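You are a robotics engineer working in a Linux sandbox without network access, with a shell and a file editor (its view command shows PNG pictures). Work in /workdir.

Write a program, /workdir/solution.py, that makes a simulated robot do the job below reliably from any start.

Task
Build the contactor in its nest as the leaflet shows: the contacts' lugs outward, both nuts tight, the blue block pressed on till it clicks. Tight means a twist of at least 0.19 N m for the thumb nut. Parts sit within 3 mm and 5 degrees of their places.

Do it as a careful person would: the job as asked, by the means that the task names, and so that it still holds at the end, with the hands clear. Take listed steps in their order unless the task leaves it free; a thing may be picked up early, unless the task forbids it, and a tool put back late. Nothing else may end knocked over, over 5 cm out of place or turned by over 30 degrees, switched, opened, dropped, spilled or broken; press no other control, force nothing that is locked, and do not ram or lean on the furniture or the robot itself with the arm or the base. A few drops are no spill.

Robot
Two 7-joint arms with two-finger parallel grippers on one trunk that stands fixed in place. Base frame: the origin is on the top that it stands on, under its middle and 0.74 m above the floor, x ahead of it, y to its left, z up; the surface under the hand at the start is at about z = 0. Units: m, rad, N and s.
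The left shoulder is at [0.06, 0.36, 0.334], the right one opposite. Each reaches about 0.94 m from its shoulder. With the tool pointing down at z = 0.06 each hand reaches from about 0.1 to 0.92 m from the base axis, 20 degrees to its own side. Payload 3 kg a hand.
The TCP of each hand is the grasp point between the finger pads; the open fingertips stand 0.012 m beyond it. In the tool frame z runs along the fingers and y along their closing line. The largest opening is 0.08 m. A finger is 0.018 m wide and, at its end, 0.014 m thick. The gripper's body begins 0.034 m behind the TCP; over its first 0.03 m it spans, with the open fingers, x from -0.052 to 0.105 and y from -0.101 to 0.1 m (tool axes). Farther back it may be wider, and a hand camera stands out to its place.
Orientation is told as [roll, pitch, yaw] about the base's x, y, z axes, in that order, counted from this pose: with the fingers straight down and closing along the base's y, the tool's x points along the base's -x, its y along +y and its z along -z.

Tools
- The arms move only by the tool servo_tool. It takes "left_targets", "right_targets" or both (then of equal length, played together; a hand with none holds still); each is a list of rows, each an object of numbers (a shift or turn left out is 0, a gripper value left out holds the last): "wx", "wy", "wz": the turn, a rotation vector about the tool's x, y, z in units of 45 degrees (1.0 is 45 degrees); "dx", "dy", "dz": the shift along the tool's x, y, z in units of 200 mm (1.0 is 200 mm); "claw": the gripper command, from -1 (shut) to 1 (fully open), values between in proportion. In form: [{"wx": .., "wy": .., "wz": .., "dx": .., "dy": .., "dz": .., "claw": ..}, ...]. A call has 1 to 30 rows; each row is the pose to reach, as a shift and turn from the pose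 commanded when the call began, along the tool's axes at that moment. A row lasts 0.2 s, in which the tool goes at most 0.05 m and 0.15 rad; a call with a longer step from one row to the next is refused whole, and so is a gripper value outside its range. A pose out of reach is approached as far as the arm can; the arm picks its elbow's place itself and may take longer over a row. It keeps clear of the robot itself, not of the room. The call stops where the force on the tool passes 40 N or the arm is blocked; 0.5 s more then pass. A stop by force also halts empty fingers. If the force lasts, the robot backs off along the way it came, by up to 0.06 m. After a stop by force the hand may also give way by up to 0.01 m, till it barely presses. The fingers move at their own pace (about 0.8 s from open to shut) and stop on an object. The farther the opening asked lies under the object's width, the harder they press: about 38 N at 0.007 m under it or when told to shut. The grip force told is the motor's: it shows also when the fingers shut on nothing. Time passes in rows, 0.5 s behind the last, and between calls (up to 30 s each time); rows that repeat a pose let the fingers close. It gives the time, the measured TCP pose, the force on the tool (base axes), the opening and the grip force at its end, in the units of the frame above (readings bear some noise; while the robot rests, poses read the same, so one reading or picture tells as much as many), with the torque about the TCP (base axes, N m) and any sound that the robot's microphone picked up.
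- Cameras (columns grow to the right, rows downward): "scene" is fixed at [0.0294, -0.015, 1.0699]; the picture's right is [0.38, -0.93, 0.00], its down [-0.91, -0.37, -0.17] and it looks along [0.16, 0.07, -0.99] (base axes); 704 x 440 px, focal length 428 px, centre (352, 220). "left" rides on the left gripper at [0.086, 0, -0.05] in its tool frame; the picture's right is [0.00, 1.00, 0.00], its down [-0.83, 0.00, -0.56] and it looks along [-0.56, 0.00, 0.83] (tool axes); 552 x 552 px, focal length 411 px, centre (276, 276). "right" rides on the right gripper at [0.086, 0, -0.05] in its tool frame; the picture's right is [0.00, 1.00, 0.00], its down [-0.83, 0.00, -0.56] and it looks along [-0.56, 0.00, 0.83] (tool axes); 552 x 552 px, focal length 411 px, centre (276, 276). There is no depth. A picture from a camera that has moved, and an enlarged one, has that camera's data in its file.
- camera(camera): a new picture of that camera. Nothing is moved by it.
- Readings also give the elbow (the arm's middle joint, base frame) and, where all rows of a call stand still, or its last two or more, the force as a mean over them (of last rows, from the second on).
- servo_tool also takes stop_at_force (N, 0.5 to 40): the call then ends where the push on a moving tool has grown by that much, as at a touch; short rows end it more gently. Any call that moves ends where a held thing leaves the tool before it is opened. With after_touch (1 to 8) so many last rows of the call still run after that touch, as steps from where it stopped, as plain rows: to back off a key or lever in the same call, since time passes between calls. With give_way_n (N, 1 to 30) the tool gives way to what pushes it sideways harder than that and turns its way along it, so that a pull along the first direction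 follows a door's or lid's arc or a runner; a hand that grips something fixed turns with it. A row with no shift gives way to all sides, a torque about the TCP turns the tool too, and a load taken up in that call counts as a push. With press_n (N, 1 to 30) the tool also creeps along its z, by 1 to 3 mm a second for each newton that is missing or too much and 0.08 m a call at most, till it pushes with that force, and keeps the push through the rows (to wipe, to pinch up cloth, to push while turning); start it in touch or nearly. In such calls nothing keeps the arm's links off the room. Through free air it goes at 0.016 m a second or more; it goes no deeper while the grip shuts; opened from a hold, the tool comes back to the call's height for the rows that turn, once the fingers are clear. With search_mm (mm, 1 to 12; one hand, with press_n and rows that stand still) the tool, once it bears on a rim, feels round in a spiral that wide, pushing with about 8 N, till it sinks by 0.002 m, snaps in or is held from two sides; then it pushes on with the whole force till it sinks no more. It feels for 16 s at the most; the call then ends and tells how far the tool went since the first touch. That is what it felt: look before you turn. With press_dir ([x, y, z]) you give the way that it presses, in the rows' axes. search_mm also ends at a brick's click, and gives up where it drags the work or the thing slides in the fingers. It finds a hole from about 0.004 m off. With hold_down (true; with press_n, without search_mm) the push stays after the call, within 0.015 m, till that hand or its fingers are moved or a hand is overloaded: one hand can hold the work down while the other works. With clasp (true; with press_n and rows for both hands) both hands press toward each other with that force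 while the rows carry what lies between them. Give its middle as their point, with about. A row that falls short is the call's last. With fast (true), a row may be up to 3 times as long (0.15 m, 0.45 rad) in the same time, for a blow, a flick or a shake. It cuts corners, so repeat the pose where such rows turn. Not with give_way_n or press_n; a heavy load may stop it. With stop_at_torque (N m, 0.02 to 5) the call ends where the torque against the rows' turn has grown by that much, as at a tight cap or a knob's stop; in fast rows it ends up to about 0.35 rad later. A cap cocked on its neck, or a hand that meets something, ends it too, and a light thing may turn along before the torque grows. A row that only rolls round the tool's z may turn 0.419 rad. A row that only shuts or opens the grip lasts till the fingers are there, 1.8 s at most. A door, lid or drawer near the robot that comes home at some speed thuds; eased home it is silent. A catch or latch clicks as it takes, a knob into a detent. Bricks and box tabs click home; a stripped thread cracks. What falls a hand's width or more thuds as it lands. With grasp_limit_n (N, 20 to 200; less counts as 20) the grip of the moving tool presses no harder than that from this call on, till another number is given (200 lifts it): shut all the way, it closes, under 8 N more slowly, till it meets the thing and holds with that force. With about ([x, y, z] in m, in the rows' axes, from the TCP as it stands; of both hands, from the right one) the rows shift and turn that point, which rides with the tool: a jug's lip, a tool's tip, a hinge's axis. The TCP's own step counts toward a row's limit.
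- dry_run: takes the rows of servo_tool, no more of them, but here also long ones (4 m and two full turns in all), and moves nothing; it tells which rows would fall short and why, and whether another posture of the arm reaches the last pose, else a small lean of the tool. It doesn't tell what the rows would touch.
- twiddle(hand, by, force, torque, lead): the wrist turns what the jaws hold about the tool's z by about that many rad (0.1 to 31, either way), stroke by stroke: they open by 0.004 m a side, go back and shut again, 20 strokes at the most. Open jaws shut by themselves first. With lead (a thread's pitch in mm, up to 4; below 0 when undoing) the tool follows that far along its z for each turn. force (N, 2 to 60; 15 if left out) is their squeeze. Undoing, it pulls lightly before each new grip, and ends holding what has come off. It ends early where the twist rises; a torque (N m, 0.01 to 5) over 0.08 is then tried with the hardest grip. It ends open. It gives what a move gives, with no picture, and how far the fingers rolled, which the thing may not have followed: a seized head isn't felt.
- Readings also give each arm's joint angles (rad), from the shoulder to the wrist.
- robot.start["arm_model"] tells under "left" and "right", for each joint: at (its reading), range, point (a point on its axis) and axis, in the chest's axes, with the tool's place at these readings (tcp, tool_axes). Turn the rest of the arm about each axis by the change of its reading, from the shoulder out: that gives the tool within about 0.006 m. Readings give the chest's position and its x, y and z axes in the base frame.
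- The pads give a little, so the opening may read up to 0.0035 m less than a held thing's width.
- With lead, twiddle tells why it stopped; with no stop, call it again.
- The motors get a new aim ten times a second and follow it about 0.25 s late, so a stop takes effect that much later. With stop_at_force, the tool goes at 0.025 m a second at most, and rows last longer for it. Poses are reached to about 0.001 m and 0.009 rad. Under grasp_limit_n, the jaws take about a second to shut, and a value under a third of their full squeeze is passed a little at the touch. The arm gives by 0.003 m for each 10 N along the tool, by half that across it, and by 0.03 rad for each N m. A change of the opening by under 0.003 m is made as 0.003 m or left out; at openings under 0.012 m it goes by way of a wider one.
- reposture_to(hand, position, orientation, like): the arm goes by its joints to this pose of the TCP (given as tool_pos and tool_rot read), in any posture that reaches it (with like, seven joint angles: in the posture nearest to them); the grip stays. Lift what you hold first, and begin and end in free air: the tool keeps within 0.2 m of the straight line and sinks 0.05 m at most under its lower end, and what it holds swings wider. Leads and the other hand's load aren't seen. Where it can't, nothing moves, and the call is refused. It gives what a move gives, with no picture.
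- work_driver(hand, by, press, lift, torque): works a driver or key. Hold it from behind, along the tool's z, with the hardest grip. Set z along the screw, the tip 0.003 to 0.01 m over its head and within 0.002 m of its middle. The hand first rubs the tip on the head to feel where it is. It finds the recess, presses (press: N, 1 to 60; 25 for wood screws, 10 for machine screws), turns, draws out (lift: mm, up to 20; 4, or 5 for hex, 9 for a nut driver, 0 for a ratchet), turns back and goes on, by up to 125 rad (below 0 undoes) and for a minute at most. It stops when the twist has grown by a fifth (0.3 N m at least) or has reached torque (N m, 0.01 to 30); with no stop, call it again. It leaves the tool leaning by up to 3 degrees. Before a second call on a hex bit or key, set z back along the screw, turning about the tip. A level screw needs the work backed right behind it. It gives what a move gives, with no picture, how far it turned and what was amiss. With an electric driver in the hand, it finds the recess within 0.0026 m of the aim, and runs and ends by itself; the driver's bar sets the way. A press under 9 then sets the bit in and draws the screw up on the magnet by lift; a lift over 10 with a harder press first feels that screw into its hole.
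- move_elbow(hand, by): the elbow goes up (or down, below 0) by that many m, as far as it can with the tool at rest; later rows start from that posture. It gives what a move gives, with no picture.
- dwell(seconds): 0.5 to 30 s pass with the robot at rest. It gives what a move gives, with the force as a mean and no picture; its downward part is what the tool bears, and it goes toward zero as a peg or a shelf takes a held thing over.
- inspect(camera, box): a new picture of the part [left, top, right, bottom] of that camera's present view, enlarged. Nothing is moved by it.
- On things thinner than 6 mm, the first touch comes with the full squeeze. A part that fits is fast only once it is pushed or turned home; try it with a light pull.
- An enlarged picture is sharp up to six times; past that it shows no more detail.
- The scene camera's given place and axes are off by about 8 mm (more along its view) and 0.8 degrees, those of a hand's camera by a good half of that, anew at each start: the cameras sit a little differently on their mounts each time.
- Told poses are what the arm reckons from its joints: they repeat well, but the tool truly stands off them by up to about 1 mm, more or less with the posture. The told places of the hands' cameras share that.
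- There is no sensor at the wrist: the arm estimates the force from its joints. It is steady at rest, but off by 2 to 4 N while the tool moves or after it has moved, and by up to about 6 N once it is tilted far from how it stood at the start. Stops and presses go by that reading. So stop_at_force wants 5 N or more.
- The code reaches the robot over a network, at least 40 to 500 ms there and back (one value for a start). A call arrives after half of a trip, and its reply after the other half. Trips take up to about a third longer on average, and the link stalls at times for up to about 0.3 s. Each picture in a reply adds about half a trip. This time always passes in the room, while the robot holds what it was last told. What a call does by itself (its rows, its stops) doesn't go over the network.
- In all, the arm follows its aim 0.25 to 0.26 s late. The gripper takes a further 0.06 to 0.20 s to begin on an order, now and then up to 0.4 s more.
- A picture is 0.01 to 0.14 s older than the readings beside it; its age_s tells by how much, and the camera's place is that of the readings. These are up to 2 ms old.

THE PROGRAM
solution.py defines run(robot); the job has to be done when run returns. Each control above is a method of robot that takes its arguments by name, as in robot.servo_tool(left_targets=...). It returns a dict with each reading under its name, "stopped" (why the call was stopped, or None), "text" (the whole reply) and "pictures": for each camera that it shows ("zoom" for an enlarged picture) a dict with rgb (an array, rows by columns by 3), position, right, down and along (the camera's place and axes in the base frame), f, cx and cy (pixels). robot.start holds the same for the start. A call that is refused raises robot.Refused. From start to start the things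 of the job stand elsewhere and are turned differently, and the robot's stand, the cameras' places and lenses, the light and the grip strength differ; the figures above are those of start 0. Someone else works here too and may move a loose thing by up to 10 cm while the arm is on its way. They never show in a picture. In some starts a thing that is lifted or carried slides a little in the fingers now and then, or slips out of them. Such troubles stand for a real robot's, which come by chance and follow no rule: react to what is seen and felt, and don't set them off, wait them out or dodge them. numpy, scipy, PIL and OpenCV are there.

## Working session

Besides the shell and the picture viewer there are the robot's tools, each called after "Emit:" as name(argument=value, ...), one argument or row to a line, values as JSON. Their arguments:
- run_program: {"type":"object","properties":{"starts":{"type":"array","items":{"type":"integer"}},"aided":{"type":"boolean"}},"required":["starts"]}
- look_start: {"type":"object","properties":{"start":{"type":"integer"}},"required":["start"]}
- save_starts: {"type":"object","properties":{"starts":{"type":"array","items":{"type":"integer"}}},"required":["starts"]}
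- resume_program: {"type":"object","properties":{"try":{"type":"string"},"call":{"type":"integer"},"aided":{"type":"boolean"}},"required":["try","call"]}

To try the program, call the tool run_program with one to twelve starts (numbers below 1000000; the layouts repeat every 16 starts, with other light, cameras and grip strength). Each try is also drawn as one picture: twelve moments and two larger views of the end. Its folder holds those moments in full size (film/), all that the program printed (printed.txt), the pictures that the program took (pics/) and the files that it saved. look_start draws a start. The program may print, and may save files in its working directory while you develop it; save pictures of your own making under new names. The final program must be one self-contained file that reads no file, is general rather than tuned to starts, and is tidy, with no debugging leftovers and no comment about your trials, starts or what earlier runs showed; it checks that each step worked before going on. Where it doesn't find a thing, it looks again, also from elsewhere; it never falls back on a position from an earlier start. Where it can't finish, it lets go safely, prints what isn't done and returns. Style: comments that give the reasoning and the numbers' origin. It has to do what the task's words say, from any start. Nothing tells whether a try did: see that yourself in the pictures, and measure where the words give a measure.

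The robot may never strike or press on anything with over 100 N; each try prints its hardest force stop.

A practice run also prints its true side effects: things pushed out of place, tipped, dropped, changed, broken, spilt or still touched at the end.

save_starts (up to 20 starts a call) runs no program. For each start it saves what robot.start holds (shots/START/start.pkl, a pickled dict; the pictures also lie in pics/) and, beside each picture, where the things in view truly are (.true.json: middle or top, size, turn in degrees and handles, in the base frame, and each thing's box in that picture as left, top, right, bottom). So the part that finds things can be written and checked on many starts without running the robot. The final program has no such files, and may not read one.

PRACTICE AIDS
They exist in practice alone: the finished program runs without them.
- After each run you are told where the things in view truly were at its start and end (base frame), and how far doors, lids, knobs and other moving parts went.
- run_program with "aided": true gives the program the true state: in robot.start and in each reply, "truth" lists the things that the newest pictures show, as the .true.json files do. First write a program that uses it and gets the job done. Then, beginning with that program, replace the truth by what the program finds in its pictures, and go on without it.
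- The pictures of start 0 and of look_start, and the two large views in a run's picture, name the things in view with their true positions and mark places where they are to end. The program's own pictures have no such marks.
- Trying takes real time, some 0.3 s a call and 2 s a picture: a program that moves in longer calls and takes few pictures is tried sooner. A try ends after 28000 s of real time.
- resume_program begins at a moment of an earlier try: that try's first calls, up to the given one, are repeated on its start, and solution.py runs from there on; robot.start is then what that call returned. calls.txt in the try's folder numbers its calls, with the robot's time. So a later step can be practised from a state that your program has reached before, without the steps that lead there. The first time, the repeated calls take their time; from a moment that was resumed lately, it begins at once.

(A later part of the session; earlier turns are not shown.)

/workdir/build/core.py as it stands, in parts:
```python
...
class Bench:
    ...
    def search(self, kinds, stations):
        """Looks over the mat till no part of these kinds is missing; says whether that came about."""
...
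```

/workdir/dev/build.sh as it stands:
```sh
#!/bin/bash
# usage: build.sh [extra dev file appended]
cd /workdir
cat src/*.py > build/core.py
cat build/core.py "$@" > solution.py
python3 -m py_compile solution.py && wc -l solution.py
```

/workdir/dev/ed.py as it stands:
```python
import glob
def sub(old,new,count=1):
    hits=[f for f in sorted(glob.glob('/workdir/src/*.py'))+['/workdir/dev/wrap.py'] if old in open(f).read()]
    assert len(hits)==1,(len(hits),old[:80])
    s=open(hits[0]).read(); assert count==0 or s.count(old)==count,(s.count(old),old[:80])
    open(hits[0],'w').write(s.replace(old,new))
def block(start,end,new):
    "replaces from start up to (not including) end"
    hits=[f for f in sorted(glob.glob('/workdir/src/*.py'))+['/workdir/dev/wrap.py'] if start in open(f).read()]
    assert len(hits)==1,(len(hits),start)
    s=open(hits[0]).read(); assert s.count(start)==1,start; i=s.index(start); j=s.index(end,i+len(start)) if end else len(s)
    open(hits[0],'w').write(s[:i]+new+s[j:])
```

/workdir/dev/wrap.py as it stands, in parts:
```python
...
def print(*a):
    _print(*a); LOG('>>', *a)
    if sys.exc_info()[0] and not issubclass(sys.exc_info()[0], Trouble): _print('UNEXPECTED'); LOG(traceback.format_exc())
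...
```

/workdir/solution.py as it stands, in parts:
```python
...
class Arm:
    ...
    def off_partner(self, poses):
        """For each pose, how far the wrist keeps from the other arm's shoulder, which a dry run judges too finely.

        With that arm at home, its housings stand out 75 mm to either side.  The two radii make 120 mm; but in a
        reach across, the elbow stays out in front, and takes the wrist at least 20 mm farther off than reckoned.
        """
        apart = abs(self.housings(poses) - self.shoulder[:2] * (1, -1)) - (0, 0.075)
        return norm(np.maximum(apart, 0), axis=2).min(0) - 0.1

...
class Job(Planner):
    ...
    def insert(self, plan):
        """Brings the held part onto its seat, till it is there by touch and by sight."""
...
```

Emit:
run_program(
  starts=[176,178,179,182,183,180,187,188,190],
)

```text
start 176: the program ran to its end; ended at 1609 s after 770 calls; force stops 0; side effects: none; picture: runs/065_start176/film.png
truly, at the start (base frame, m): magnet coil middle [0.3, 0.317, 0.014], turned -12.0 degrees; return spring middle [0.442, 0.133, 0.007], turned -48.0 degrees; contact carrier middle [0.239, 0.444, 0.02], turned 132.0 degrees; contact bridge middle [0.369, -0.081, 0.006], turned 96.0 degrees; contact bridge middle [0.366, -0.15, 0.006], turned -35.0 degrees; contact bridge middle [0.251, -0.18, 0.006], turned 157.0 degrees; terminal rail middle [0.078, 0.163, 0.011], turned 91.0 degrees; fixed contact middle [0.12, 0.059, 0.01], turned 20.0 degrees; fixed contact middle [0.181, -0.248, 0.01], turned 59.0 degrees; fixed contact middle [0.154, -0.035, 0.01], turned -130.0 degrees; terminal rail middle [0.382, 0.448, 0.011], turned 160.0 degrees; fixed contact middle [0.396, 0.031,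 0.01], turned 64.0 degrees; fixed contact middle [0.301, 0.011, 0.01], turned 18.0 degrees; fixed contact middle [0.335, -0.288, 0.01], turned 68.0 degrees; arc chute middle [0.412, 0.276, 0.02], turned 110.0 degrees; thumb nut middle [0.097, -0.078, 0.007], turned -80.0 degrees
truly, at the end (base frame, m): contact bridge middle [0.301, 0.12, 0.089], turned 90.0 degrees; contact bridge middle [0.301, 0.15, 0.089], turned -90.0 degrees; terminal rail middle [0.27, 0.15, 0.077], turned 90.0 degrees; fixed contact middle [0.27, 0.12, 0.086], turned -92.0 degrees; fixed contact middle [0.27, 0.18, 0.086], turned -89.0 degrees; fixed contact middle [0.27, 0.15, 0.086], turned -90.0 degrees; terminal rail middle [0.33, 0.151, 0.077], turned 90.0 degrees; fixed contact middle [0.332, 0.121, 0.085], turned 89.0 degrees; fixed contact middle [0.332, 0.151, 0.085], turned 89.0 degrees; fixed contact middle [0.332, 0.181, 0.085], turned 90.0 degrees; arc chute middle [0.301, 0.151, 0.095], turned 89.0 degrees; thumb nut middle [0.301, 0.208, 0.115], turned -154.0 degrees; thumb nut middle [0.3, 0.092, 0.115], turned 87.0 degrees; auxiliary block middle [0.301, 0.151, 0.121], turned -91.0 degrees
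Setback: the left arm stopped on its way: stopped in row 1 (left hand): the held thing left the tool; the commanded pose is now the measured one
Setback: the left arm stopped on its way: stopped in row 7 (left hand): the held thing left the tool; the commanded pose is now the measured one
BUILT

start 178: the program ran to its end; ended at 1291 s after 704 calls; force stops 0; side effects: none; picture: runs/065_start178/film.png
truly, at the start (base frame, m): magnet coil middle [0.417, 0.327, 0.014], turned -18.0 degrees; return spring middle [0.394, 0.081, 0.007], turned -88.0 degrees; contact carrier middle [0.108, 0.214, 0.02], turned 100.0 degrees; contact bridge middle [0.448, -0.237, 0.006], turned 48.0 degrees; contact bridge middle [0.343, -0.218, 0.006], turned 97.0 degrees; contact bridge middle [0.188, -0.266, 0.006], turned 83.0 degrees; terminal rail middle [0.227, 0.334, 0.011], turned 110.0 degrees; fixed contact middle [0.178, 0.109, 0.01], turned -171.0 degrees; fixed contact middle [0.136, 0.015, 0.01], turned -167.0 degrees; fixed contact middle [0.407, -0.122, 0.01], turned -145.0 degrees; terminal rail middle [0.251, 0.204, 0.011], turned 166.0 degrees; fixed contact middle [0.255, -0.377, 0.01], turned 102.0 degrees; fixed contact middle [0.184, -0.207, 0.01], turned -129.0 degrees; fixed contact middle [0.405, -0.068, 0.01], turned 75.0 degrees; arc chute middle [0.39, 0.199, 0.02], turned 60.0 degrees; thumb nut middle [0.523, -0.242, 0.007], turned -80.0 degrees
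truly, at the end (base frame, m): contact carrier middle [0.3, 0.051, 0.074], turned 90.0 degrees; contact bridge middle [0.3, 0.051, 0.089], turned 90.0 degrees; contact bridge middle [0.3, 0.021, 0.089], turned 90.0 degrees; contact bridge middle [0.301, 0.081, 0.089], turned 90.0 degrees; terminal rail middle [0.33, 0.05, 0.077], turned 90.0 degrees; fixed contact middle [0.331, 0.08, 0.086], turned 89.0 degrees; fixed contact middle [0.268, 0.051, 0.085], turned -91.0 degrees; fixed contact middle [0.268, 0.081, 0.085], turned -90.0 degrees; terminal rail middle [0.269, 0.051, 0.077], turned -90.0 degrees; fixed contact middle [0.331, 0.05, 0.086], turned 90.0 degrees; fixed contact middle [0.269, 0.021, 0.085], turned -91.0 degrees; fixed contact middle [0.331, 0.02, 0.086], turned 90.0 degrees; arc chute middle [0.3, 0.05, 0.095], turned 90.0 degrees; thumb nut middle [0.3, 0.108, 0.115], turned -139.0 degrees; thumb nut middle [0.3, -0.008, 0.115], turned -176.0 degrees; auxiliary block middle [0.3, 0.05, 0.121], turned -90.0 degrees
Setback: the left arm stopped on its way: stopped in row 5 (left hand): the held thing left the tool; the commanded pose is now the measured one
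Setback: the right arm stopped on its way: stopped in row 11 (right hand): the held thing left the tool; the commanded pose is now the measured one
BUILT

start 179: the program ran to its end; ended at 1432 s after 754 calls; force stops 0; side effects: none; picture: runs/065_start179/film.png
truly, at the start (base frame, m): magnet coil middle [0.516, 0.261, 0.014], turned 5.0 degrees; return spring middle [0.321, 0.117, 0.007], turned -125.0 degrees; contact bridge middle [0.217, -0.407, 0.006], turned -79.0 degrees; contact bridge middle [0.273, -0.227, 0.006], turned 174.0 degrees; contact bridge middle [0.209, -0.256, 0.006], turned -62.0 degrees; fixed contact middle [0.406, -0.108, 0.01], turned -145.0 degrees; fixed contact middle [0.319, -0.189, 0.01], turned 154.0 degrees; fixed contact middle [0.269, -0.351, 0.01], turned 67.0 degrees; terminal rail middle [0.418, 0.19, 0.011], turned -72.0 degrees; fixed contact middle [0.369, -0.369, 0.01], turned 33.0 degrees; fixed contact middle [0.399, -0.26, 0.01], turned -88.0 degrees; fixed contact middle [0.372, -0.196, 0.01], turned 178.0 degrees; arc chute middle [0.119, 0.132, 0.02], turned -180.0 degrees; thumb nut middle [0.426, -0.447, 0.007], turned 121.0 degrees; auxiliary block middle [0.443, -0.049, 0.013], turned 107.0 degrees; leaflet middle [0.602, -0.03, 0.133], turned -90.0 degrees
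truly, at the end (base frame, m): contact bridge middle [0.3, -0.049, 0.089], turned 90.0 degrees; terminal rail middle [0.33, -0.05, 0.077], turned -90.0 degrees; fixed contact middle [0.269, -0.021, 0.085], turned -90.0 degrees; fixed contact middle [0.33, -0.08, 0.086], turned 90.0 degrees; fixed contact middle [0.331, -0.049, 0.086], turned 89.0 degrees; terminal rail middle [0.27, -0.05, 0.077], turned -90.0 degrees; fixed contact middle [0.331, -0.02, 0.086], turned 89.0 degrees; fixed contact middle [0.268, -0.08, 0.085], turned -90.0 degrees; fixed contact middle [0.269, -0.051, 0.085], turned -90.0 degrees; arc chute middle [0.3, -0.051, 0.095], turned -90.0 degrees; thumb nut middle [0.3, 0.008, 0.115], turned 51.0 degrees; thumb nut middle [0.3, -0.108, 0.115], turned 110.0 degrees; auxiliary block middle [0.3, -0.051, 0.121], turned 90.0 degrees
Setback: the left arm stopped on its way: stopped in row 4 (left hand): the held thing left the tool; the commanded pose is now the measured one
Setback: the right arm stopped on its way: stopped in row 4 (right hand): the held thing left the tool; the commanded pose is now the measured one
BUILT

start 182: the program ran to its end; ended at 1491 s after 731 calls; force stops 0; side effects: none; picture: runs/065_start182/film.png
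truly, at the start (base frame, m): magnet coil middle [0.027, 0.215, 0.014], turned -93.0 degrees; return spring middle [0.446, 0.031, 0.007], turned -146.0 degrees; contact carrier middle [0.186, 0.1, 0.02], turned 85.0 degrees; contact bridge middle [0.47, -0.196, 0.006], turned 12.0 degrees; contact bridge middle [0.456, -0.063, 0.006], turned -68.0 degrees; contact bridge middle [0.238, -0.321, 0.006], turned 19.0 degrees; terminal rail middle [0.422, 0.122, 0.011], turned 8.0 degrees; fixed contact middle [0.351, -0.267, 0.01], turned -164.0 degrees; fixed contact middle [0.206, 0.003, 0.01], turned 58.0 degrees; fixed contact middle [0.211, -0.141, 0.01], turned -133.0 degrees; terminal rail middle [0.43, 0.352, 0.011], turned -93.0 degrees; fixed contact middle [0.304, -0.344, 0.01], turned 4.0 degrees; fixed contact middle [0.414, -0.32, 0.01], turned -173.0 degrees; fixed contact middle [0.151, -0.071, 0.01], turned 151.0 degrees; arc chute middle [0.404, 0.211, 0.02], turned -161.0 degrees; thumb nut middle [0.471, -0.343, 0.007], turned 4.0 degrees
truly, at the end (base frame, m): contact carrier middle [0.3, 0.0, 0.074], turned 90.0 degrees; contact bridge middle [0.3, -0.03, 0.089], turned 90.0 degrees; contact bridge middle [0.3, 0.029, 0.089], turned -90.0 degrees; contact bridge middle [0.3, 0.0, 0.089], turned 90.0 degrees; terminal rail middle [0.27, 0.0, 0.077], turned 89.0 degrees; fixed contact middle [0.269, 0.001, 0.086], turned -91.0 degrees; fixed contact middle [0.332, 0.03, 0.085], turned 88.0 degrees; fixed contact middle [0.269, -0.029, 0.086], turned -91.0 degrees; terminal rail middle [0.33, 0.0, 0.077], turned -90.0 degrees; fixed contact middle [0.331, 0.0, 0.085], turned 90.0 degrees; fixed contact middle [0.27, 0.031, 0.086], turned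 -91.0 degrees; fixed contact middle [0.331, -0.03, 0.085], turned 90.0 degrees; arc chute middle [0.301, -0.001, 0.095], turned -90.0 degrees; thumb nut middle [0.3, 0.058, 0.115], turned -39.0 degrees; thumb nut middle [0.3, -0.058, 0.115], turned -80.0 degrees; auxiliary block middle [0.301, -0.001, 0.121], turned 90.0 degrees
Setback: the fingers met something over the contact
BUILT

start 183: the program ran to its end; ended at 1458 s after 776 calls; force stops 0; side effects: none; picture: runs/065_start183/film.png
truly, at the start (base frame, m): magnet coil middle [0.29, 0.213, 0.014], turned 29.0 degrees; return spring middle [0.144, 0.272, 0.007], turned 133.0 degrees; contact carrier middle [0.138, 0.17, 0.02], turned 20.0 degrees; contact bridge middle [0.191, -0.173, 0.006], turned 18.0 degrees; contact bridge middle [0.459, -0.131, 0.006], turned -51.0 degrees; contact bridge middle [0.444, 0.089, 0.006], turned 93.0 degrees; terminal rail middle [0.262, 0.373, 0.011], turned -90.0 degrees; fixed contact middle [0.201, -0.011, 0.01], turned -168.0 degrees; fixed contact middle [0.507, -0.352, 0.01], turned -89.0 degrees; fixed contact middle [0.445, 0.017, 0.01], turned -165.0 degrees; terminal rail middle [0.416, 0.393, 0.011], turned -160.0 degrees; fixed contact middle [0.387, -0.165, 0.01], turned 0.0 degrees; fixed contact middle [0.384, 0.069, 0.01], turned 1.0 degrees; fixed contact middle [0.15, 0.097, 0.01], turned 130.0 degrees; arc chute middle [0.439, 0.185, 0.02], turned -78.0 degrees; thumb nut middle [0.213, -0.102, 0.007], turned -96.0 degrees
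truly, at the end (base frame, m): contact bridge middle [0.301, 0.05, 0.089], turned -90.0 degrees; terminal rail middle [0.27, 0.05, 0.077], turned -90.0 degrees; fixed contact middle [0.27, 0.019, 0.086], turned -90.0 degrees; fixed contact middle [0.269, 0.049, 0.086], turned -90.0 degrees; fixed contact middle [0.331, 0.019, 0.085], turned 88.0 degrees; terminal rail middle [0.33, 0.049, 0.077], turned -90.0 degrees; fixed contact middle [0.331, 0.049, 0.085], turned 89.0 degrees; fixed contact middle [0.27, 0.079, 0.086], turned -89.0 degrees; fixed contact middle [0.33, 0.079, 0.085], turned 89.0 degrees; arc chute middle [0.3, 0.049, 0.095], turned -90.0 degrees; thumb nut middle [0.3, 0.108, 0.115], turned -145.0 degrees; thumb nut middle [0.3, -0.008, 0.115], turned 0.0 degrees; auxiliary block middle [0.3, 0.049, 0.121], turned 89.0 degrees
Setback: the left arm stopped on its way: stopped in row 4 (left hand): the held thing left the tool; the commanded pose is now the measured one
BUILT

start 180: the program ran to its end; ended at 1688 s after 727 calls; force stops 0; side effects: none; picture: runs/065_start180/film.png
truly, at the start (base frame, m): magnet coil middle [0.458, 0.103, 0.014], turned -66.0 degrees; return spring middle [0.426, 0.015, 0.007], turned -73.0 degrees; contact carrier middle [0.26, 0.304, 0.02], turned -75.0 degrees; contact bridge middle [0.224, -0.189, 0.006], turned 115.0 degrees; contact bridge middle [0.246, -0.261, 0.006], turned 107.0 degrees; contact bridge middle [0.404, -0.061, 0.006], turned -109.0 degrees; terminal rail middle [0.055, 0.173, 0.011], turned -83.0 degrees; fixed contact middle [0.19, -0.314, 0.01], turned -128.0 degrees; fixed contact middle [0.474, -0.121, 0.01], turned -88.0 degrees; fixed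 contact middle [0.31, -0.107, 0.01], turned 130.0 degrees; terminal rail middle [0.216, 0.421, 0.011], turned -31.0 degrees; fixed contact middle [0.145, -0.084, 0.01], turned -143.0 degrees; fixed contact middle [0.132, 0.039, 0.01], turned 147.0 degrees; fixed contact middle [0.472, -0.057, 0.01], turned 45.0 degrees; arc chute middle [0.391, 0.37, 0.02], turned -156.0 degrees; thumb nut middle [0.086, -0.197, 0.007], turned -88.0 degrees
truly, at the end (base frame, m): contact carrier middle [0.3, 0.1, 0.074], turned -90.0 degrees; contact bridge middle [0.3, 0.1, 0.089], turned 90.0 degrees; contact bridge middle [0.3, 0.13, 0.089], turned 90.0 degrees; contact bridge middle [0.3, 0.071, 0.089], turned -90.0 degrees; terminal rail middle [0.33, 0.1, 0.077], turned -90.0 degrees; fixed contact middle [0.27, 0.1, 0.085], turned -91.0 degrees; fixed contact middle [0.27, 0.129, 0.085], turned -91.0 degrees; fixed contact middle [0.331, 0.07, 0.086], turned 89.0 degrees; terminal rail middle [0.27, 0.1, 0.077], turned 90.0 degrees; fixed contact middle [0.27, 0.07, 0.085], turned -91.0 degrees; fixed contact middle [0.331, 0.099, 0.086], turned 89.0 degrees; fixed contact middle [0.331, 0.129, 0.086], turned 89.0 degrees; arc chute middle [0.3, 0.099, 0.095], turned -90.0 degrees; thumb nut middle [0.3, 0.158, 0.115], turned 166.0 degrees; thumb nut middle [0.3, 0.042, 0.115], turned 153.0 degrees; auxiliary block middle [0.3, 0.099, 0.121], turned -90.0 degrees
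Setback: the left arm fell short of its aim
BUILT

start 187: the program ran to its end; ended at 1568 s after 758 calls; force stops 0; side effects: none; picture: runs/065_start187/film.png
truly, at the start (base frame, m): magnet coil middle [0.476, 0.292, 0.014], turned 36.0 degrees; return spring middle [0.397, -0.068, 0.007], turned -177.0 degrees; contact carrier middle [0.391, 0.334, 0.02], turned 71.0 degrees; contact bridge middle [0.213, -0.179, 0.006], turned -129.0 degrees; contact bridge middle [0.207, -0.283, 0.006], turned 57.0 degrees; contact bridge middle [0.298, -0.263, 0.006], turned -151.0 degrees; terminal rail middle [0.267, 0.204, 0.011], turned 67.0 degrees; fixed contact middle [0.399, -0.379, 0.01], turned 137.0 degrees; fixed contact middle [0.438, -0.278, 0.01], turned 97.0 degrees; fixed contact middle [0.113, 0.035, 0.01], turned -104.0 degrees; terminal rail middle [0.076, 0.225, 0.011], turned 6.0 degrees; fixed contact middle [0.125, -0.042, 0.01], turned 26.0 degrees; fixed contact middle [0.274, -0.192, 0.01], turned -162.0 degrees; fixed contact middle [0.17, -0.031, 0.01], turned -176.0 degrees; arc chute middle [0.39, 0.109, 0.02], turned -123.0 degrees; thumb nut middle [0.256, -0.448, 0.007], turned 113.0 degrees
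truly, at the end (base frame, m): contact carrier middle [0.25, 0.0, 0.074], turned 91.0 degrees; contact bridge middle [0.25, -0.029, 0.089], turned -89.0 degrees; contact bridge middle [0.249, 0.03, 0.089], turned 91.0 degrees; contact bridge middle [0.25, 0.001, 0.089], turned -89.0 degrees; terminal rail middle [0.28, 0.0, 0.077], turned 90.0 degrees; fixed contact middle [0.281, 0.0, 0.086], turned 90.0 degrees; fixed contact middle [0.281, 0.03, 0.086], turned 90.0 degrees; fixed contact middle [0.282, -0.03, 0.086], turned 90.0 degrees; terminal rail middle [0.22, 0.0, 0.077], turned 90.0 degrees; fixed contact middle [0.219, 0.001, 0.085], turned -91.0 degrees; fixed contact middle [0.219, 0.03, 0.085], turned -90.0 degrees; fixed contact middle [0.219, -0.029, 0.085], turned -91.0 degrees; arc chute middle [0.25, 0.0, 0.095], turned -90.0 degrees; thumb nut middle [0.25, -0.058, 0.115], turned 42.0 degrees; thumb nut middle [0.25, 0.058, 0.115], turned -53.0 degrees; auxiliary block middle [0.25, 0.0, 0.121], turned 90.0 degrees
BUILT

start 188: the program ran to its end; ended at 1856 s after 886 calls; force stops 0; side effects: none; picture: runs/065_start188/film.png
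truly, at the start (base frame, m): magnet coil middle [0.227, 0.343, 0.014], turned -10.0 degrees; return spring middle [0.387, 0.367, 0.007], turned 37.0 degrees; contact carrier middle [0.26, 0.523, 0.02], turned -18.0 degrees; contact bridge middle [0.213, 0.064, 0.006], turned 38.0 degrees; contact bridge middle [0.374, 0.295, 0.006], turned -130.0 degrees; contact bridge middle [0.01, -0.087, 0.006], turned 167.0 degrees; terminal rail middle [0.282, 0.376, 0.011], turned -88.0 degrees; fixed contact middle [0.46, 0.02, 0.01], turned -51.0 degrees; fixed contact middle [0.177, 0.175, 0.01], turned -124.0 degrees; fixed contact middle [0.318, -0.104, 0.01], turned 69.0 degrees; terminal rail middle [0.382, 0.508, 0.011], turned 120.0 degrees; fixed contact middle [0.354, -0.16, 0.01], turned -83.0 degrees; fixed contact middle [0.138, -0.114, 0.01], turned -101.0 degrees; fixed contact middle [0.415, -0.076, 0.01], turned 153.0 degrees; arc chute middle [0.461, 0.279, 0.02], turned 92.0 degrees; thumb nut middle [0.116, -0.009, 0.007], turned -88.0 degrees
truly, at the end (base frame, m): terminal rail middle [0.27, 0.149, 0.077], turned -90.0 degrees; fixed contact middle [0.269, 0.119, 0.086], turned -90.0 degrees; fixed contact middle [0.33, 0.149, 0.085], turned 90.0 degrees; fixed contact middle [0.33, 0.12, 0.085], turned 90.0 degrees; terminal rail middle [0.33, 0.149, 0.077], turned 90.0 degrees; fixed contact middle [0.269, 0.149, 0.086], turned -91.0 degrees; fixed contact middle [0.33, 0.179, 0.085], turned 90.0 degrees; fixed contact middle [0.269, 0.179, 0.086], turned -90.0 degrees; arc chute middle [0.3, 0.15, 0.095], turned 90.0 degrees; thumb nut middle [0.3, 0.092, 0.115], turned -152.0 degrees; thumb nut middle [0.3, 0.208, 0.115], turned -137.0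 degrees; auxiliary block middle [0.3, 0.15, 0.121], turned -89.0 degrees
Setback: the contact stops 10 mm over its seat
Setback: the left arm fell short of its aim
BUILT

start 190: the program ran to its end; ended at 1389 s after 745 calls; force stops 0; side effects: none; picture: runs/065_start190/film.png
truly, at the start (base frame, m): magnet coil middle [0.117, 0.179, 0.014], turned 12.0 degrees; return spring middle [0.192, 0.367, 0.007], turned 1.0 degrees; contact carrier middle [0.273, 0.288, 0.02], turned 66.0 degrees; contact bridge middle [0.116, 0.012, 0.006], turned -19.0 degrees; contact bridge middle [0.2, 0.211, 0.006], turned 30.0 degrees; contact bridge middle [0.385, -0.058, 0.006], turned 20.0 degrees; terminal rail middle [0.276, 0.483, 0.011], turned 34.0 degrees; fixed contact middle [0.315, -0.12, 0.01], turned -117.0 degrees; fixed contact middle [0.404, 0.138, 0.01], turned 59.0 degrees; fixed contact middle [0.271, -0.258, 0.01], turned 0.0 degrees; terminal rail middle [0.326, 0.375, 0.011], turned 4.0 degrees; fixed contact middle [0.368, 0.251, 0.01], turned -82.0 degrees; fixed contact middle [0.385, -0.133, 0.01], turned 40.0 degrees; fixed contact middle [0.356, -0.281, 0.01], turned 66.0 degrees; arc chute middle [0.45, 0.263, 0.02], turned -95.0 degrees; thumb nut middle [0.37, -0.223, 0.007], turned -166.0 degrees
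truly, at the end (base frame, m): contact carrier middle [0.3, 0.1, 0.074], turned 90.0 degrees; contact bridge middle [0.3, 0.13, 0.089], turned -90.0 degrees; contact bridge middle [0.301, 0.07, 0.089], turned -90.0 degrees; contact bridge middle [0.3, 0.1, 0.089], turned 90.0 degrees; terminal rail middle [0.33, 0.101, 0.077], turned 90.0 degrees; fixed contact middle [0.27, 0.071, 0.085], turned -90.0 degrees; fixed contact middle [0.331, 0.101, 0.086], turned 90.0 degrees; fixed contact middle [0.269, 0.131, 0.085], turned -91.0 degrees; terminal rail middle [0.27, 0.101, 0.077], turned 90.0 degrees; fixed contact middle [0.269, 0.101, 0.085], turned -90.0 degrees; fixed contact middle [0.331, 0.07, 0.086], turned 90.0 degrees; fixed contact middle [0.331, 0.131, 0.086], turned 90.0 degrees; arc chute middle [0.3, 0.101, 0.095], turned -90.0 degrees; thumb nut middle [0.3, 0.043, 0.115], turned 119.0 degrees; thumb nut middle [0.3, 0.159, 0.115], turned -171.0 degrees; auxiliary block middle [0.3, 0.101, 0.121], turned -90.0 degrees
Setback: the right arm stopped on its way: stopped in row 13 (right hand): the held thing left the tool; the commanded pose is now the measured one
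Setback: the left arm stopped on its way: stopped in row 4 (left hand): the held thing left the tool; the commanded pose is now the measured one
BUILT
```

```bash
cd /workdir && grep -H "LEAN\|blocked" runs/065_*/dev.log | cut -c1-260; echo; grep -H NEAR runs/065_*/dev.log | awk '{e=$5; t=($7<$8)?$7:$8; print e,t,$7,$8,$1,$3,$10,$11,$12,$13,$14}' | sort -k2 -n | awk '{k=$5" "int($1*200); if(!(k in s)){s[k]=1; print}}' | head -40; grep -H "FORCE" runs/065_*/dev.log | cut -c1-220
```

```text
est 0.125 true 0.125 runs/065_start188/dev.log: NEAR wz 0.24 (227,342,34) -11d tilt
est 0.131 true 0.131 runs/065_start190/dev.log: NEAR wz 0.27 (282,321,66) -30d [1.086,
est 0.138 true 0.138 runs/065_start178/dev.log: NEAR wz 0.25 (226,334,38) 21d tilt
est 0.144 true 0.144 runs/065_start180/dev.log: NEAR wz 0.27 (257,303,65) -75d [0.773,
est 0.157 true 0.157 runs/065_start176/dev.log: NEAR wz 0.20 (261,419,30) -48d tilt
est 0.172 true 0.172 runs/065_start179/dev.log: NEAR wz 0.27 (288,270,65) -17d [0.827,
est 0.174 true 0.174 runs/065_start183/dev.log: NEAR wz 0.31 (320,320,107) 0d [0.85,
est 0.182 true 0.182 runs/065_start182/dev.log: NEAR wz 0.28 (202,214,72) -61d [0.803,
est 0.280 true 0.280 runs/065_start187/dev.log: NEAR wz 0.20 (208,-282,20) 57d tilt
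runs/065_start176/dev.log: 762    FORCE [-2.3 -5.1 13.8] was [ -5.2 -11.7  30.6] at (300,151,132) -1d open 39.2 ['build_in', 'press', 'push']
```

```bash
cd /workdir && grep -B14 -A14 "fingers met" runs/065_start182/dev.log | grep -v NEAR | cut -c1-220; echo ------; grep -B10 -A8 "fell short of" runs/065_start180/dev.log | grep -v NEAR| cut -c1-220;  echo ------; grep -B8 -A8 "fell short of" runs/065_start188/dev.log | grep -v NEAR| cut -c1-220
```

```text
 413    short -4.4 0.1 -1.0 0.0 0.0 0.2 at (404,-380,679) -180d [0.072, -0.445, -0.08, 1.595, -0.038, 1.988, -0.017]
 414    short -4.3 0.1 -1.0 0.0 0.0 0.2 at (404,-380,679) -180d [0.072, -0.445, -0.08, 1.597, -0.038, 1.988, -0.019]
 415    short -4.3 0.1 -1.1 0.0 0.0 0.2 at (404,-380,679) -180d [0.072, -0.445, -0.08, 1.597, -0.038, 1.988, -0.019]
 418    [dry] row 14, 15, 16, 17 (row 14: the arm would meet the robot's body; short by 0.015 m and 0.0 rad; 
 419    [dry] row 18 (row 18: the arm would meet the robot's body; short by 0.032 m and 0.0 rad; no clear pos
 420    [dry] row 14, 15, 16, 17, 18 (row 14: the arm would meet the robot's body; short by 0.023 m and 0.14 
 421 PICK contact left (206,5,0) 58d w 20.8 hand (212,1,17) -32d tilt 48 -> MAT (160,140,0) 150d drop None rest 0 0
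 431    took -1.2 -0.1 0.0 0.6 0.2 0.8 z 0.2 sup 0.81 open 20.1 pic 125
 436    held -2.7 -0.1 -1.4 1.0 1.1 0.5 sup 0.69 open 20.1 pic 126
 442 checkpoint cpu 53
 444    short 3.6 -1.6 -0.2 0.0 0.0 0.3 at (396,382,680) -180d [-0.119, -0.463, 0.031, 1.609, 0.017, 1.995, -0.077]
 445    short 3.5 -1.6 -0.2 0.0 0.0 0.3 at (396,382,680) -180d [-0.119, -0.463, 0.031, 1.609, 0.017, 1.995, -0.077]
 447 PICK contact right (160,140,-0) 151d w 2.9 hand (168,154,24) -29d -> (30,-30,76) 0d drop 0.002 rest 0 0
 453    [servo_tool stopped: stopped in row 4 (right hand): the force on the tool changed by as much as was asked; the ]
 453 >> Setback: the fingers met something over the contact
 453 RECOVER at (169,154,24) -30d gripping False
 459    new contact (162,139,0) 150d rest 0 pic 129
 459 checkpoint cpu 54
 460 PICK contact right (162,139,0) 150d w 2.9 hand (170,154,24) -30d -> (30,-30,76) 0d drop 0.002 rest 0 0
 463    reconsider contact rest 0 pic 130
 468    took -0.8 -1.0 0.5 0.0 -0.2 0.9 z 0.1 sup 0.87 open 2.1 pic 131
 473    held -0.6 -1.0 0.4 0.0 -0.3 0.9 sup 0.90 open 2.1 pic 132
 473       off -0.0 2.6 28.6 0.1 0.3 1.5 frame sup 0.79 F [-0.9, 0.7, -0.3]
 475    held -0.7 -1.0 0.4 0.0 -0.3 0.8 sup 0.93 open 2.1 pic 133
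 475       off 0.3 -0.3 19.3 0.1 -0.1 -0.1 frame sup 0.84 F [0.7, 0.9, 0.1]
 477    held -0.6 -1.0 0.4 0.0 -0.3 0.8 sup 0.93 open 2.1 pic 134
 477       off 0.5 -0.3 14.9 0.0 -0.1 -0.1 frame sup 0.82 F [-3.0, -0.7, 1.7]
 479    held -0.5 -1.0 0.6 -0.0 -0.2 0.9 sup 0.70 open 2.1 pic 135
------
 255       off -0.4 0.1 2.8 -0.0 -0.1 0.3 frame sup 0.84 F [1.0, 1.3, 1.6]
 255    left 2.8
 258    SITS contact -0.3 0.3 0.0 0.0 -0.5 -0.7 sup 0.93 0.69 0.44 0.44 0.43 pic 83
 258 checkpoint cpu 33
 259 PICK contact left (128,39,0) 147d w 2.9 hand (137,53,24) 147d -> (0,-30,76) 0d drop 0.002 rest 0 0
 263    [dry] row 2, 3 (row 2: the arm would meet the robot's body; short by 0.007 m and 0.0 rad; another pos
 264    [dry] row 2, 3 (row 2: the arm would meet the robot's body; short by 0.007 m and 0.0 rad; another pos
 265    [dry] row 2, 3 (row 2: the arm would meet the robot's body; short by 0.007 m and 0.0 rad; another pos
 266    [dry] row 2, 3 (row 2: the arm would meet the robot's body; short by 0.006 m and 0.0 rad; another pos
 267    [reach] r as the arm can: row 3 (row 3: the arm would meet the robot's body; short by 0.01 m and 0.0 rad)
 267 >> Setback: the left arm fell short of its aim
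 267 RECOVER at (139,52,46) 147d gripping False
 273    new contact (129,38,0) 147d rest 0 pic 85
 273 checkpoint cpu 34
 278 PICK contact right (129,38,0) 147d w 2.9 hand (138,52,24) -33d -> (0,-30,76) 0d drop 0.002 rest 0 0
 281    reconsider contact rest 0 pic 86
 286    took -1.3 -0.9 -0.2 -0.1 0.2 0.7 z 0.4 sup 0.84 open 2.1 pic 87
 291    held -1.0 -0.9 -0.1 -0.1 0.2 0.7 sup 0.80 open 2.1 pic 88
 291       off 1.0 2.1 27.9 0.2 -0.1 0.9 frame sup 0.65 F [0.9, 0.8, 0.4]
------
 632    SITS bridge 0.4 -0.2 0.5 0.1 1.0 0.4 sup 0.70 0.53 0.36 0.42 0.42 pic 194
 632 checkpoint cpu 75
 639 PICK bridge left (9,-89,0) 167d w 45.80000000000001 hand (21,-92,17) 167d tilt 48 -> MAT (200,0,0) 90d drop None rest 0 0
 645    [dry] row 1, 2, 3 (row 1: the arm would meet the robot's body; short by 0.003 m and 0.0 rad; another 
 646    [dry] row 1, 2, 3 (row 1: the arm would meet the robot's body; short by 0.003 m and 0.0 rad; another 
 647    [dry] row 2, 3 (row 2: the arm would meet the robot's body; short by 0.019 m and 0.0 rad; another pos
 648    [dry] row 2, 3 (row 2: the arm would meet the robot's body; short by 0.019 m and 0.0 rad; another pos
 649    [reach] r as the arm can: row 2 (row 2: the arm would meet the robot's body; short by 0.006 m and 0.0 rad)
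 649 >> Setback: the left arm fell short of its aim
 649 RECOVER at (22,-94,54) 167d tilt 48 gripping False
 655    gone nut (115,-11,0) 0d pic 196
 655    new nut (118,-9,-0) 0d rest 0 pic 196
 655    new bridge (12,-88,0) 167d rest 0 pic 196
 655 checkpoint cpu 79
 656    [dry] row 6 (row 6: the arm would meet the robot's body; short by 0.047 m and 0.0 rad; no clear postu
 658    short -2.5 2.4 0.8 -0.3 -0.3 -0.2 at (402,378,681) 180d [0.232, -0.45, -0.169, 1.587, -0.086, 2.005, 0.04]
 659    short -2.5 2.5 0.7 -0.2 -0.2 -0.2 at (402,378,681) 180d [0.232, -0.452, -0.169, 1.588, -0.084, 2.004, 0.04]
```

```bash
cd /workdir && python3 - <<'E'
import glob,re
rows=[]
for f in sorted(glob.glob('runs/065_*/dev.log')):
    for l in open(f):
        m=re.search(r'(\d+)\s+NEAR (\w+) est ([\d.]+) true ([\d.]+) ([\d.]+) wz ([\d.]+) (.*?) \[',l)
        if m: rows.append((min(float(m[4]),float(m[5])),float(m[3]),float(m[4]),float(m[5]),m[6],m[2],f[9:17],m[1],m[7]))
seen=set()
for r in sorted(rows):
    k=(r[5],r[6],round(r[1],2))
    if k in seen: continue
    seen.add(k)
    if r[0]<0.175: print(*r)
import numpy as np
d=np.array([r[0]-r[1] for r in rows]); print(len(d),np.percentile(d,[0,1,5,50,95,100]))
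E
for s in 176 178 179 180 182 183 187 188 190; do echo $s $(grep -c "PICK" runs/065_start$s/dev.log) $(grep -c "> MAT" runs/065_start$s/dev.log); done; grep -c "> MAT" runs/060_*/dev.log
```

```text
0.125 0.114 0.278 0.125 0.28 left start183 712 (232,-335,66) -22d tilt 15
0.125 0.115 0.278 0.125 0.28 left start183 715 (232,-335,70) -22d tilt 15
0.125 0.118 0.125 0.28 0.24 right start188 171 (227,342,34) -11d tilt 15
0.125 0.128 0.261 0.125 0.19 left start180 338 (180,-302,27) 52d tilt 27
0.131 0.12 0.131 0.291 0.27 right start190 529 (282,321,66) -30d
0.132 0.104 0.132 0.291 0.24 right start188 315 (279,376,37) 1d
0.132 0.106 0.132 0.292 0.23 right start188 319 (280,377,27) 1d
0.132 0.111 0.132 0.272 0.23 right start190 163 (194,368,18) 20d tilt 27
0.138 0.109 0.138 0.293 0.25 right start178 206 (226,334,38) 21d tilt 15
0.138 0.124 0.274 0.138 0.25 left start188 793 (196,-278,65) 40d tilt 15
0.138 0.129 0.293 0.138 0.22 left start182 560 (238,-321,20) 18d tilt 15
0.139 0.112 0.299 0.139 0.27 left start179 405 (284,-358,64) 67d
0.144 0.104 0.144 0.29 0.27 right start180 113 (257,303,65) -75d
0.148 0.107 0.148 0.293 0.26 right start180 116 (260,304,56) -75d
0.148 0.126 0.28 0.148 0.20 left start187 538 (208,-282,20) 57d tilt 15
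0.148 0.131 0.148 0.296 0.21 right start180 148 (265,392,16) 149d tilt 15
0.149 0.137 0.287 0.149 0.22 left start190 642 (207,-266,32) 40d tilt 15
0.155 0.14 0.314 0.155 0.26 left start182 581 (300,-303,57) 31d
0.157 0.142 0.157 0.296 0.20 right start176 180 (261,419,30) -48d tilt 27
0.159 0.143 0.306 0.159 0.24 left start178 381 (270,-373,37) -168d tilt 15
0.16 0.145 0.16 0.309 0.23 right start190 514 (223,289,18) 27d tilt 27
0.16 0.146 0.16 0.309 0.27 right start190 518 (223,289,59) 27d tilt 27
0.161 0.128 0.307 0.161 0.27 left start190 442 (272,-274,64) -179d
0.163 0.118 0.291 0.163 0.27 left start180 534 (244,-262,65) 107d
0.164 0.127 0.301 0.164 0.26 left start178 557 (260,-261,57) 60d
0.171 0.149 0.286 0.171 0.25 left start176 434 (196,-254,65) 59d tilt 15
0.172 0.141 0.172 0.32 0.27 right start179 277 (288,270,65) -17d
0.174 0.151 0.174 0.334 0.31 right start183 345 (320,320,107) 0d
311 [-0.005  -0.003   0.0095  0.032   0.091   0.106 ]
176 27 8
178 25 6
179 27 9
180 26 7
182 28 8
183 30 11
187 28 9
188 28 9
190 31 12
runs/060_start128/dev.log:7
runs/060_start130/dev.log:4
runs/060_start134/dev.log:6
runs/060_start135/dev.log:14
runs/060_start136/dev.log:8
runs/060_start142/dev.log:8
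runs/060_start149/dev.log:15
runs/060_start151/dev.log:8
runs/060_start155/dev.log:9
```

```bash
cd /workdir && python3 - <<'E'
import sys; sys.path.insert(0,'/workdir/dev')
from ed import *
sub('''        """For each pose, how far the wrist keeps from the other arm's shoulder, which a dry run judges too finely.

        With that arm at home, its housings stand out 75 mm to either side.  The two radii make 120 mm; but in a
        reach across, the elbow stays out in front, and takes the wrist at least 20 mm farther off than reckoned.
        """''','''        """For each pose, how far the wrist keeps from the other arm's shoulder; a dry run leaves no margin there.

        With that arm at home, its housings stand out 75 mm to either side.  The two radii make 120 mm; but in a
        reach across, the elbow stays out in front, and takes the wrist some 20 mm farther off than reckoned.
        """''')
E
dev/build.sh; awk 'length>120' solution.py; md5sum solution.py; cp solution.py /tmp/solution_final5.py; cp -r src /tmp/src_066; python3 -m pyflakes solution.py 2>&1 | head; grep -n -i "open(\|pickle\|truth\|/workdir\|debug\|start [0-9]\|trial\|TODO" solution.py | head -20; sed -n 1,60p solution.py
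```

```text
2519 solution.py
3ab8426dd4aaf4cc3a55e153b7c642b1  solution.py
python3.13: No module named pyflakes
652:        trial = Thing(thing.kind, T, thing.imprint)
653:        fit([view], {trial: freedom}, others, np.array([2, 1.4, 1, 0.7, 0.5, 0.4]) * blur)
654:        rated.append((support(view, trial, others), trial.T))
931:    sureness, trial = support(view, part, others), Thing(part.kind, part.T, part.imprint)
936:            best, trial.T = best_fit(view, trial, pads @ slips @ inv(pads) @ trial.T, freedom, others, stride / 2, 10)
938:            sureness, part.T = best, trial.T
1798:            trial = Thing(part.kind, part.T)
1799:            sureness = settle(view, trial, [*self.besides(part), *held], 5)
1800:            filled, _, colour = likeness(view, trial, signs)
1805:                    part.T = trial.T
"""Builds the contactor in its nest, in the leaflet's order.

The hand cameras do all the looking.  Every thing has a small solid model, and
the model's edges are fitted to the pictures: to find a part on the mat, to see
how it lies in the fingers, to see where its seat is, and to check that it sits.
Parts that cannot be taken straight to their seat (too near an arm's foot, the
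leaflet or the frame, or too far off) are first fetched to a free spot.

Poses are 4 x 4 matrices in metres.  Models and grips are written in millimetres.
"""
import itertools
from collections import Counter, namedtuple
from contextlib import suppress
from functools import cached_property, lru_cache

import cv2
import numpy as np
from scipy.optimize import least_squares
from scipy.spatial.transform import Rotation

MM = 0.001
DEG = np.pi / 180
BOTH = (-1, 1)
inv = np.linalg.inv
norm = np.linalg.norm


class Trouble(Exception):
    """A step did not work; the text says what was seen or felt."""


class OutOfReach(Trouble):
    """An arm has stopped short of its aim, in free air."""


class DeadEnd(Trouble):
    """A step did not work, and cannot be begun anew."""


# A picture that shows next to nothing may also make a fit break down; that is one more reason to look again.
SETBACKS = (Trouble, ValueError, cv2.error)


def attempt(action, *arguments):
    """Says whether an action went through.  A setback is reported; a dead end is passed on."""
    try:
        action(*arguments)
    except DeadEnd:
        raise
    except SETBACKS as trouble:
        print("Setback:", trouble)
        return False
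    return True


def rating_of(pair):
    return pair[0]


def first(choices):
```

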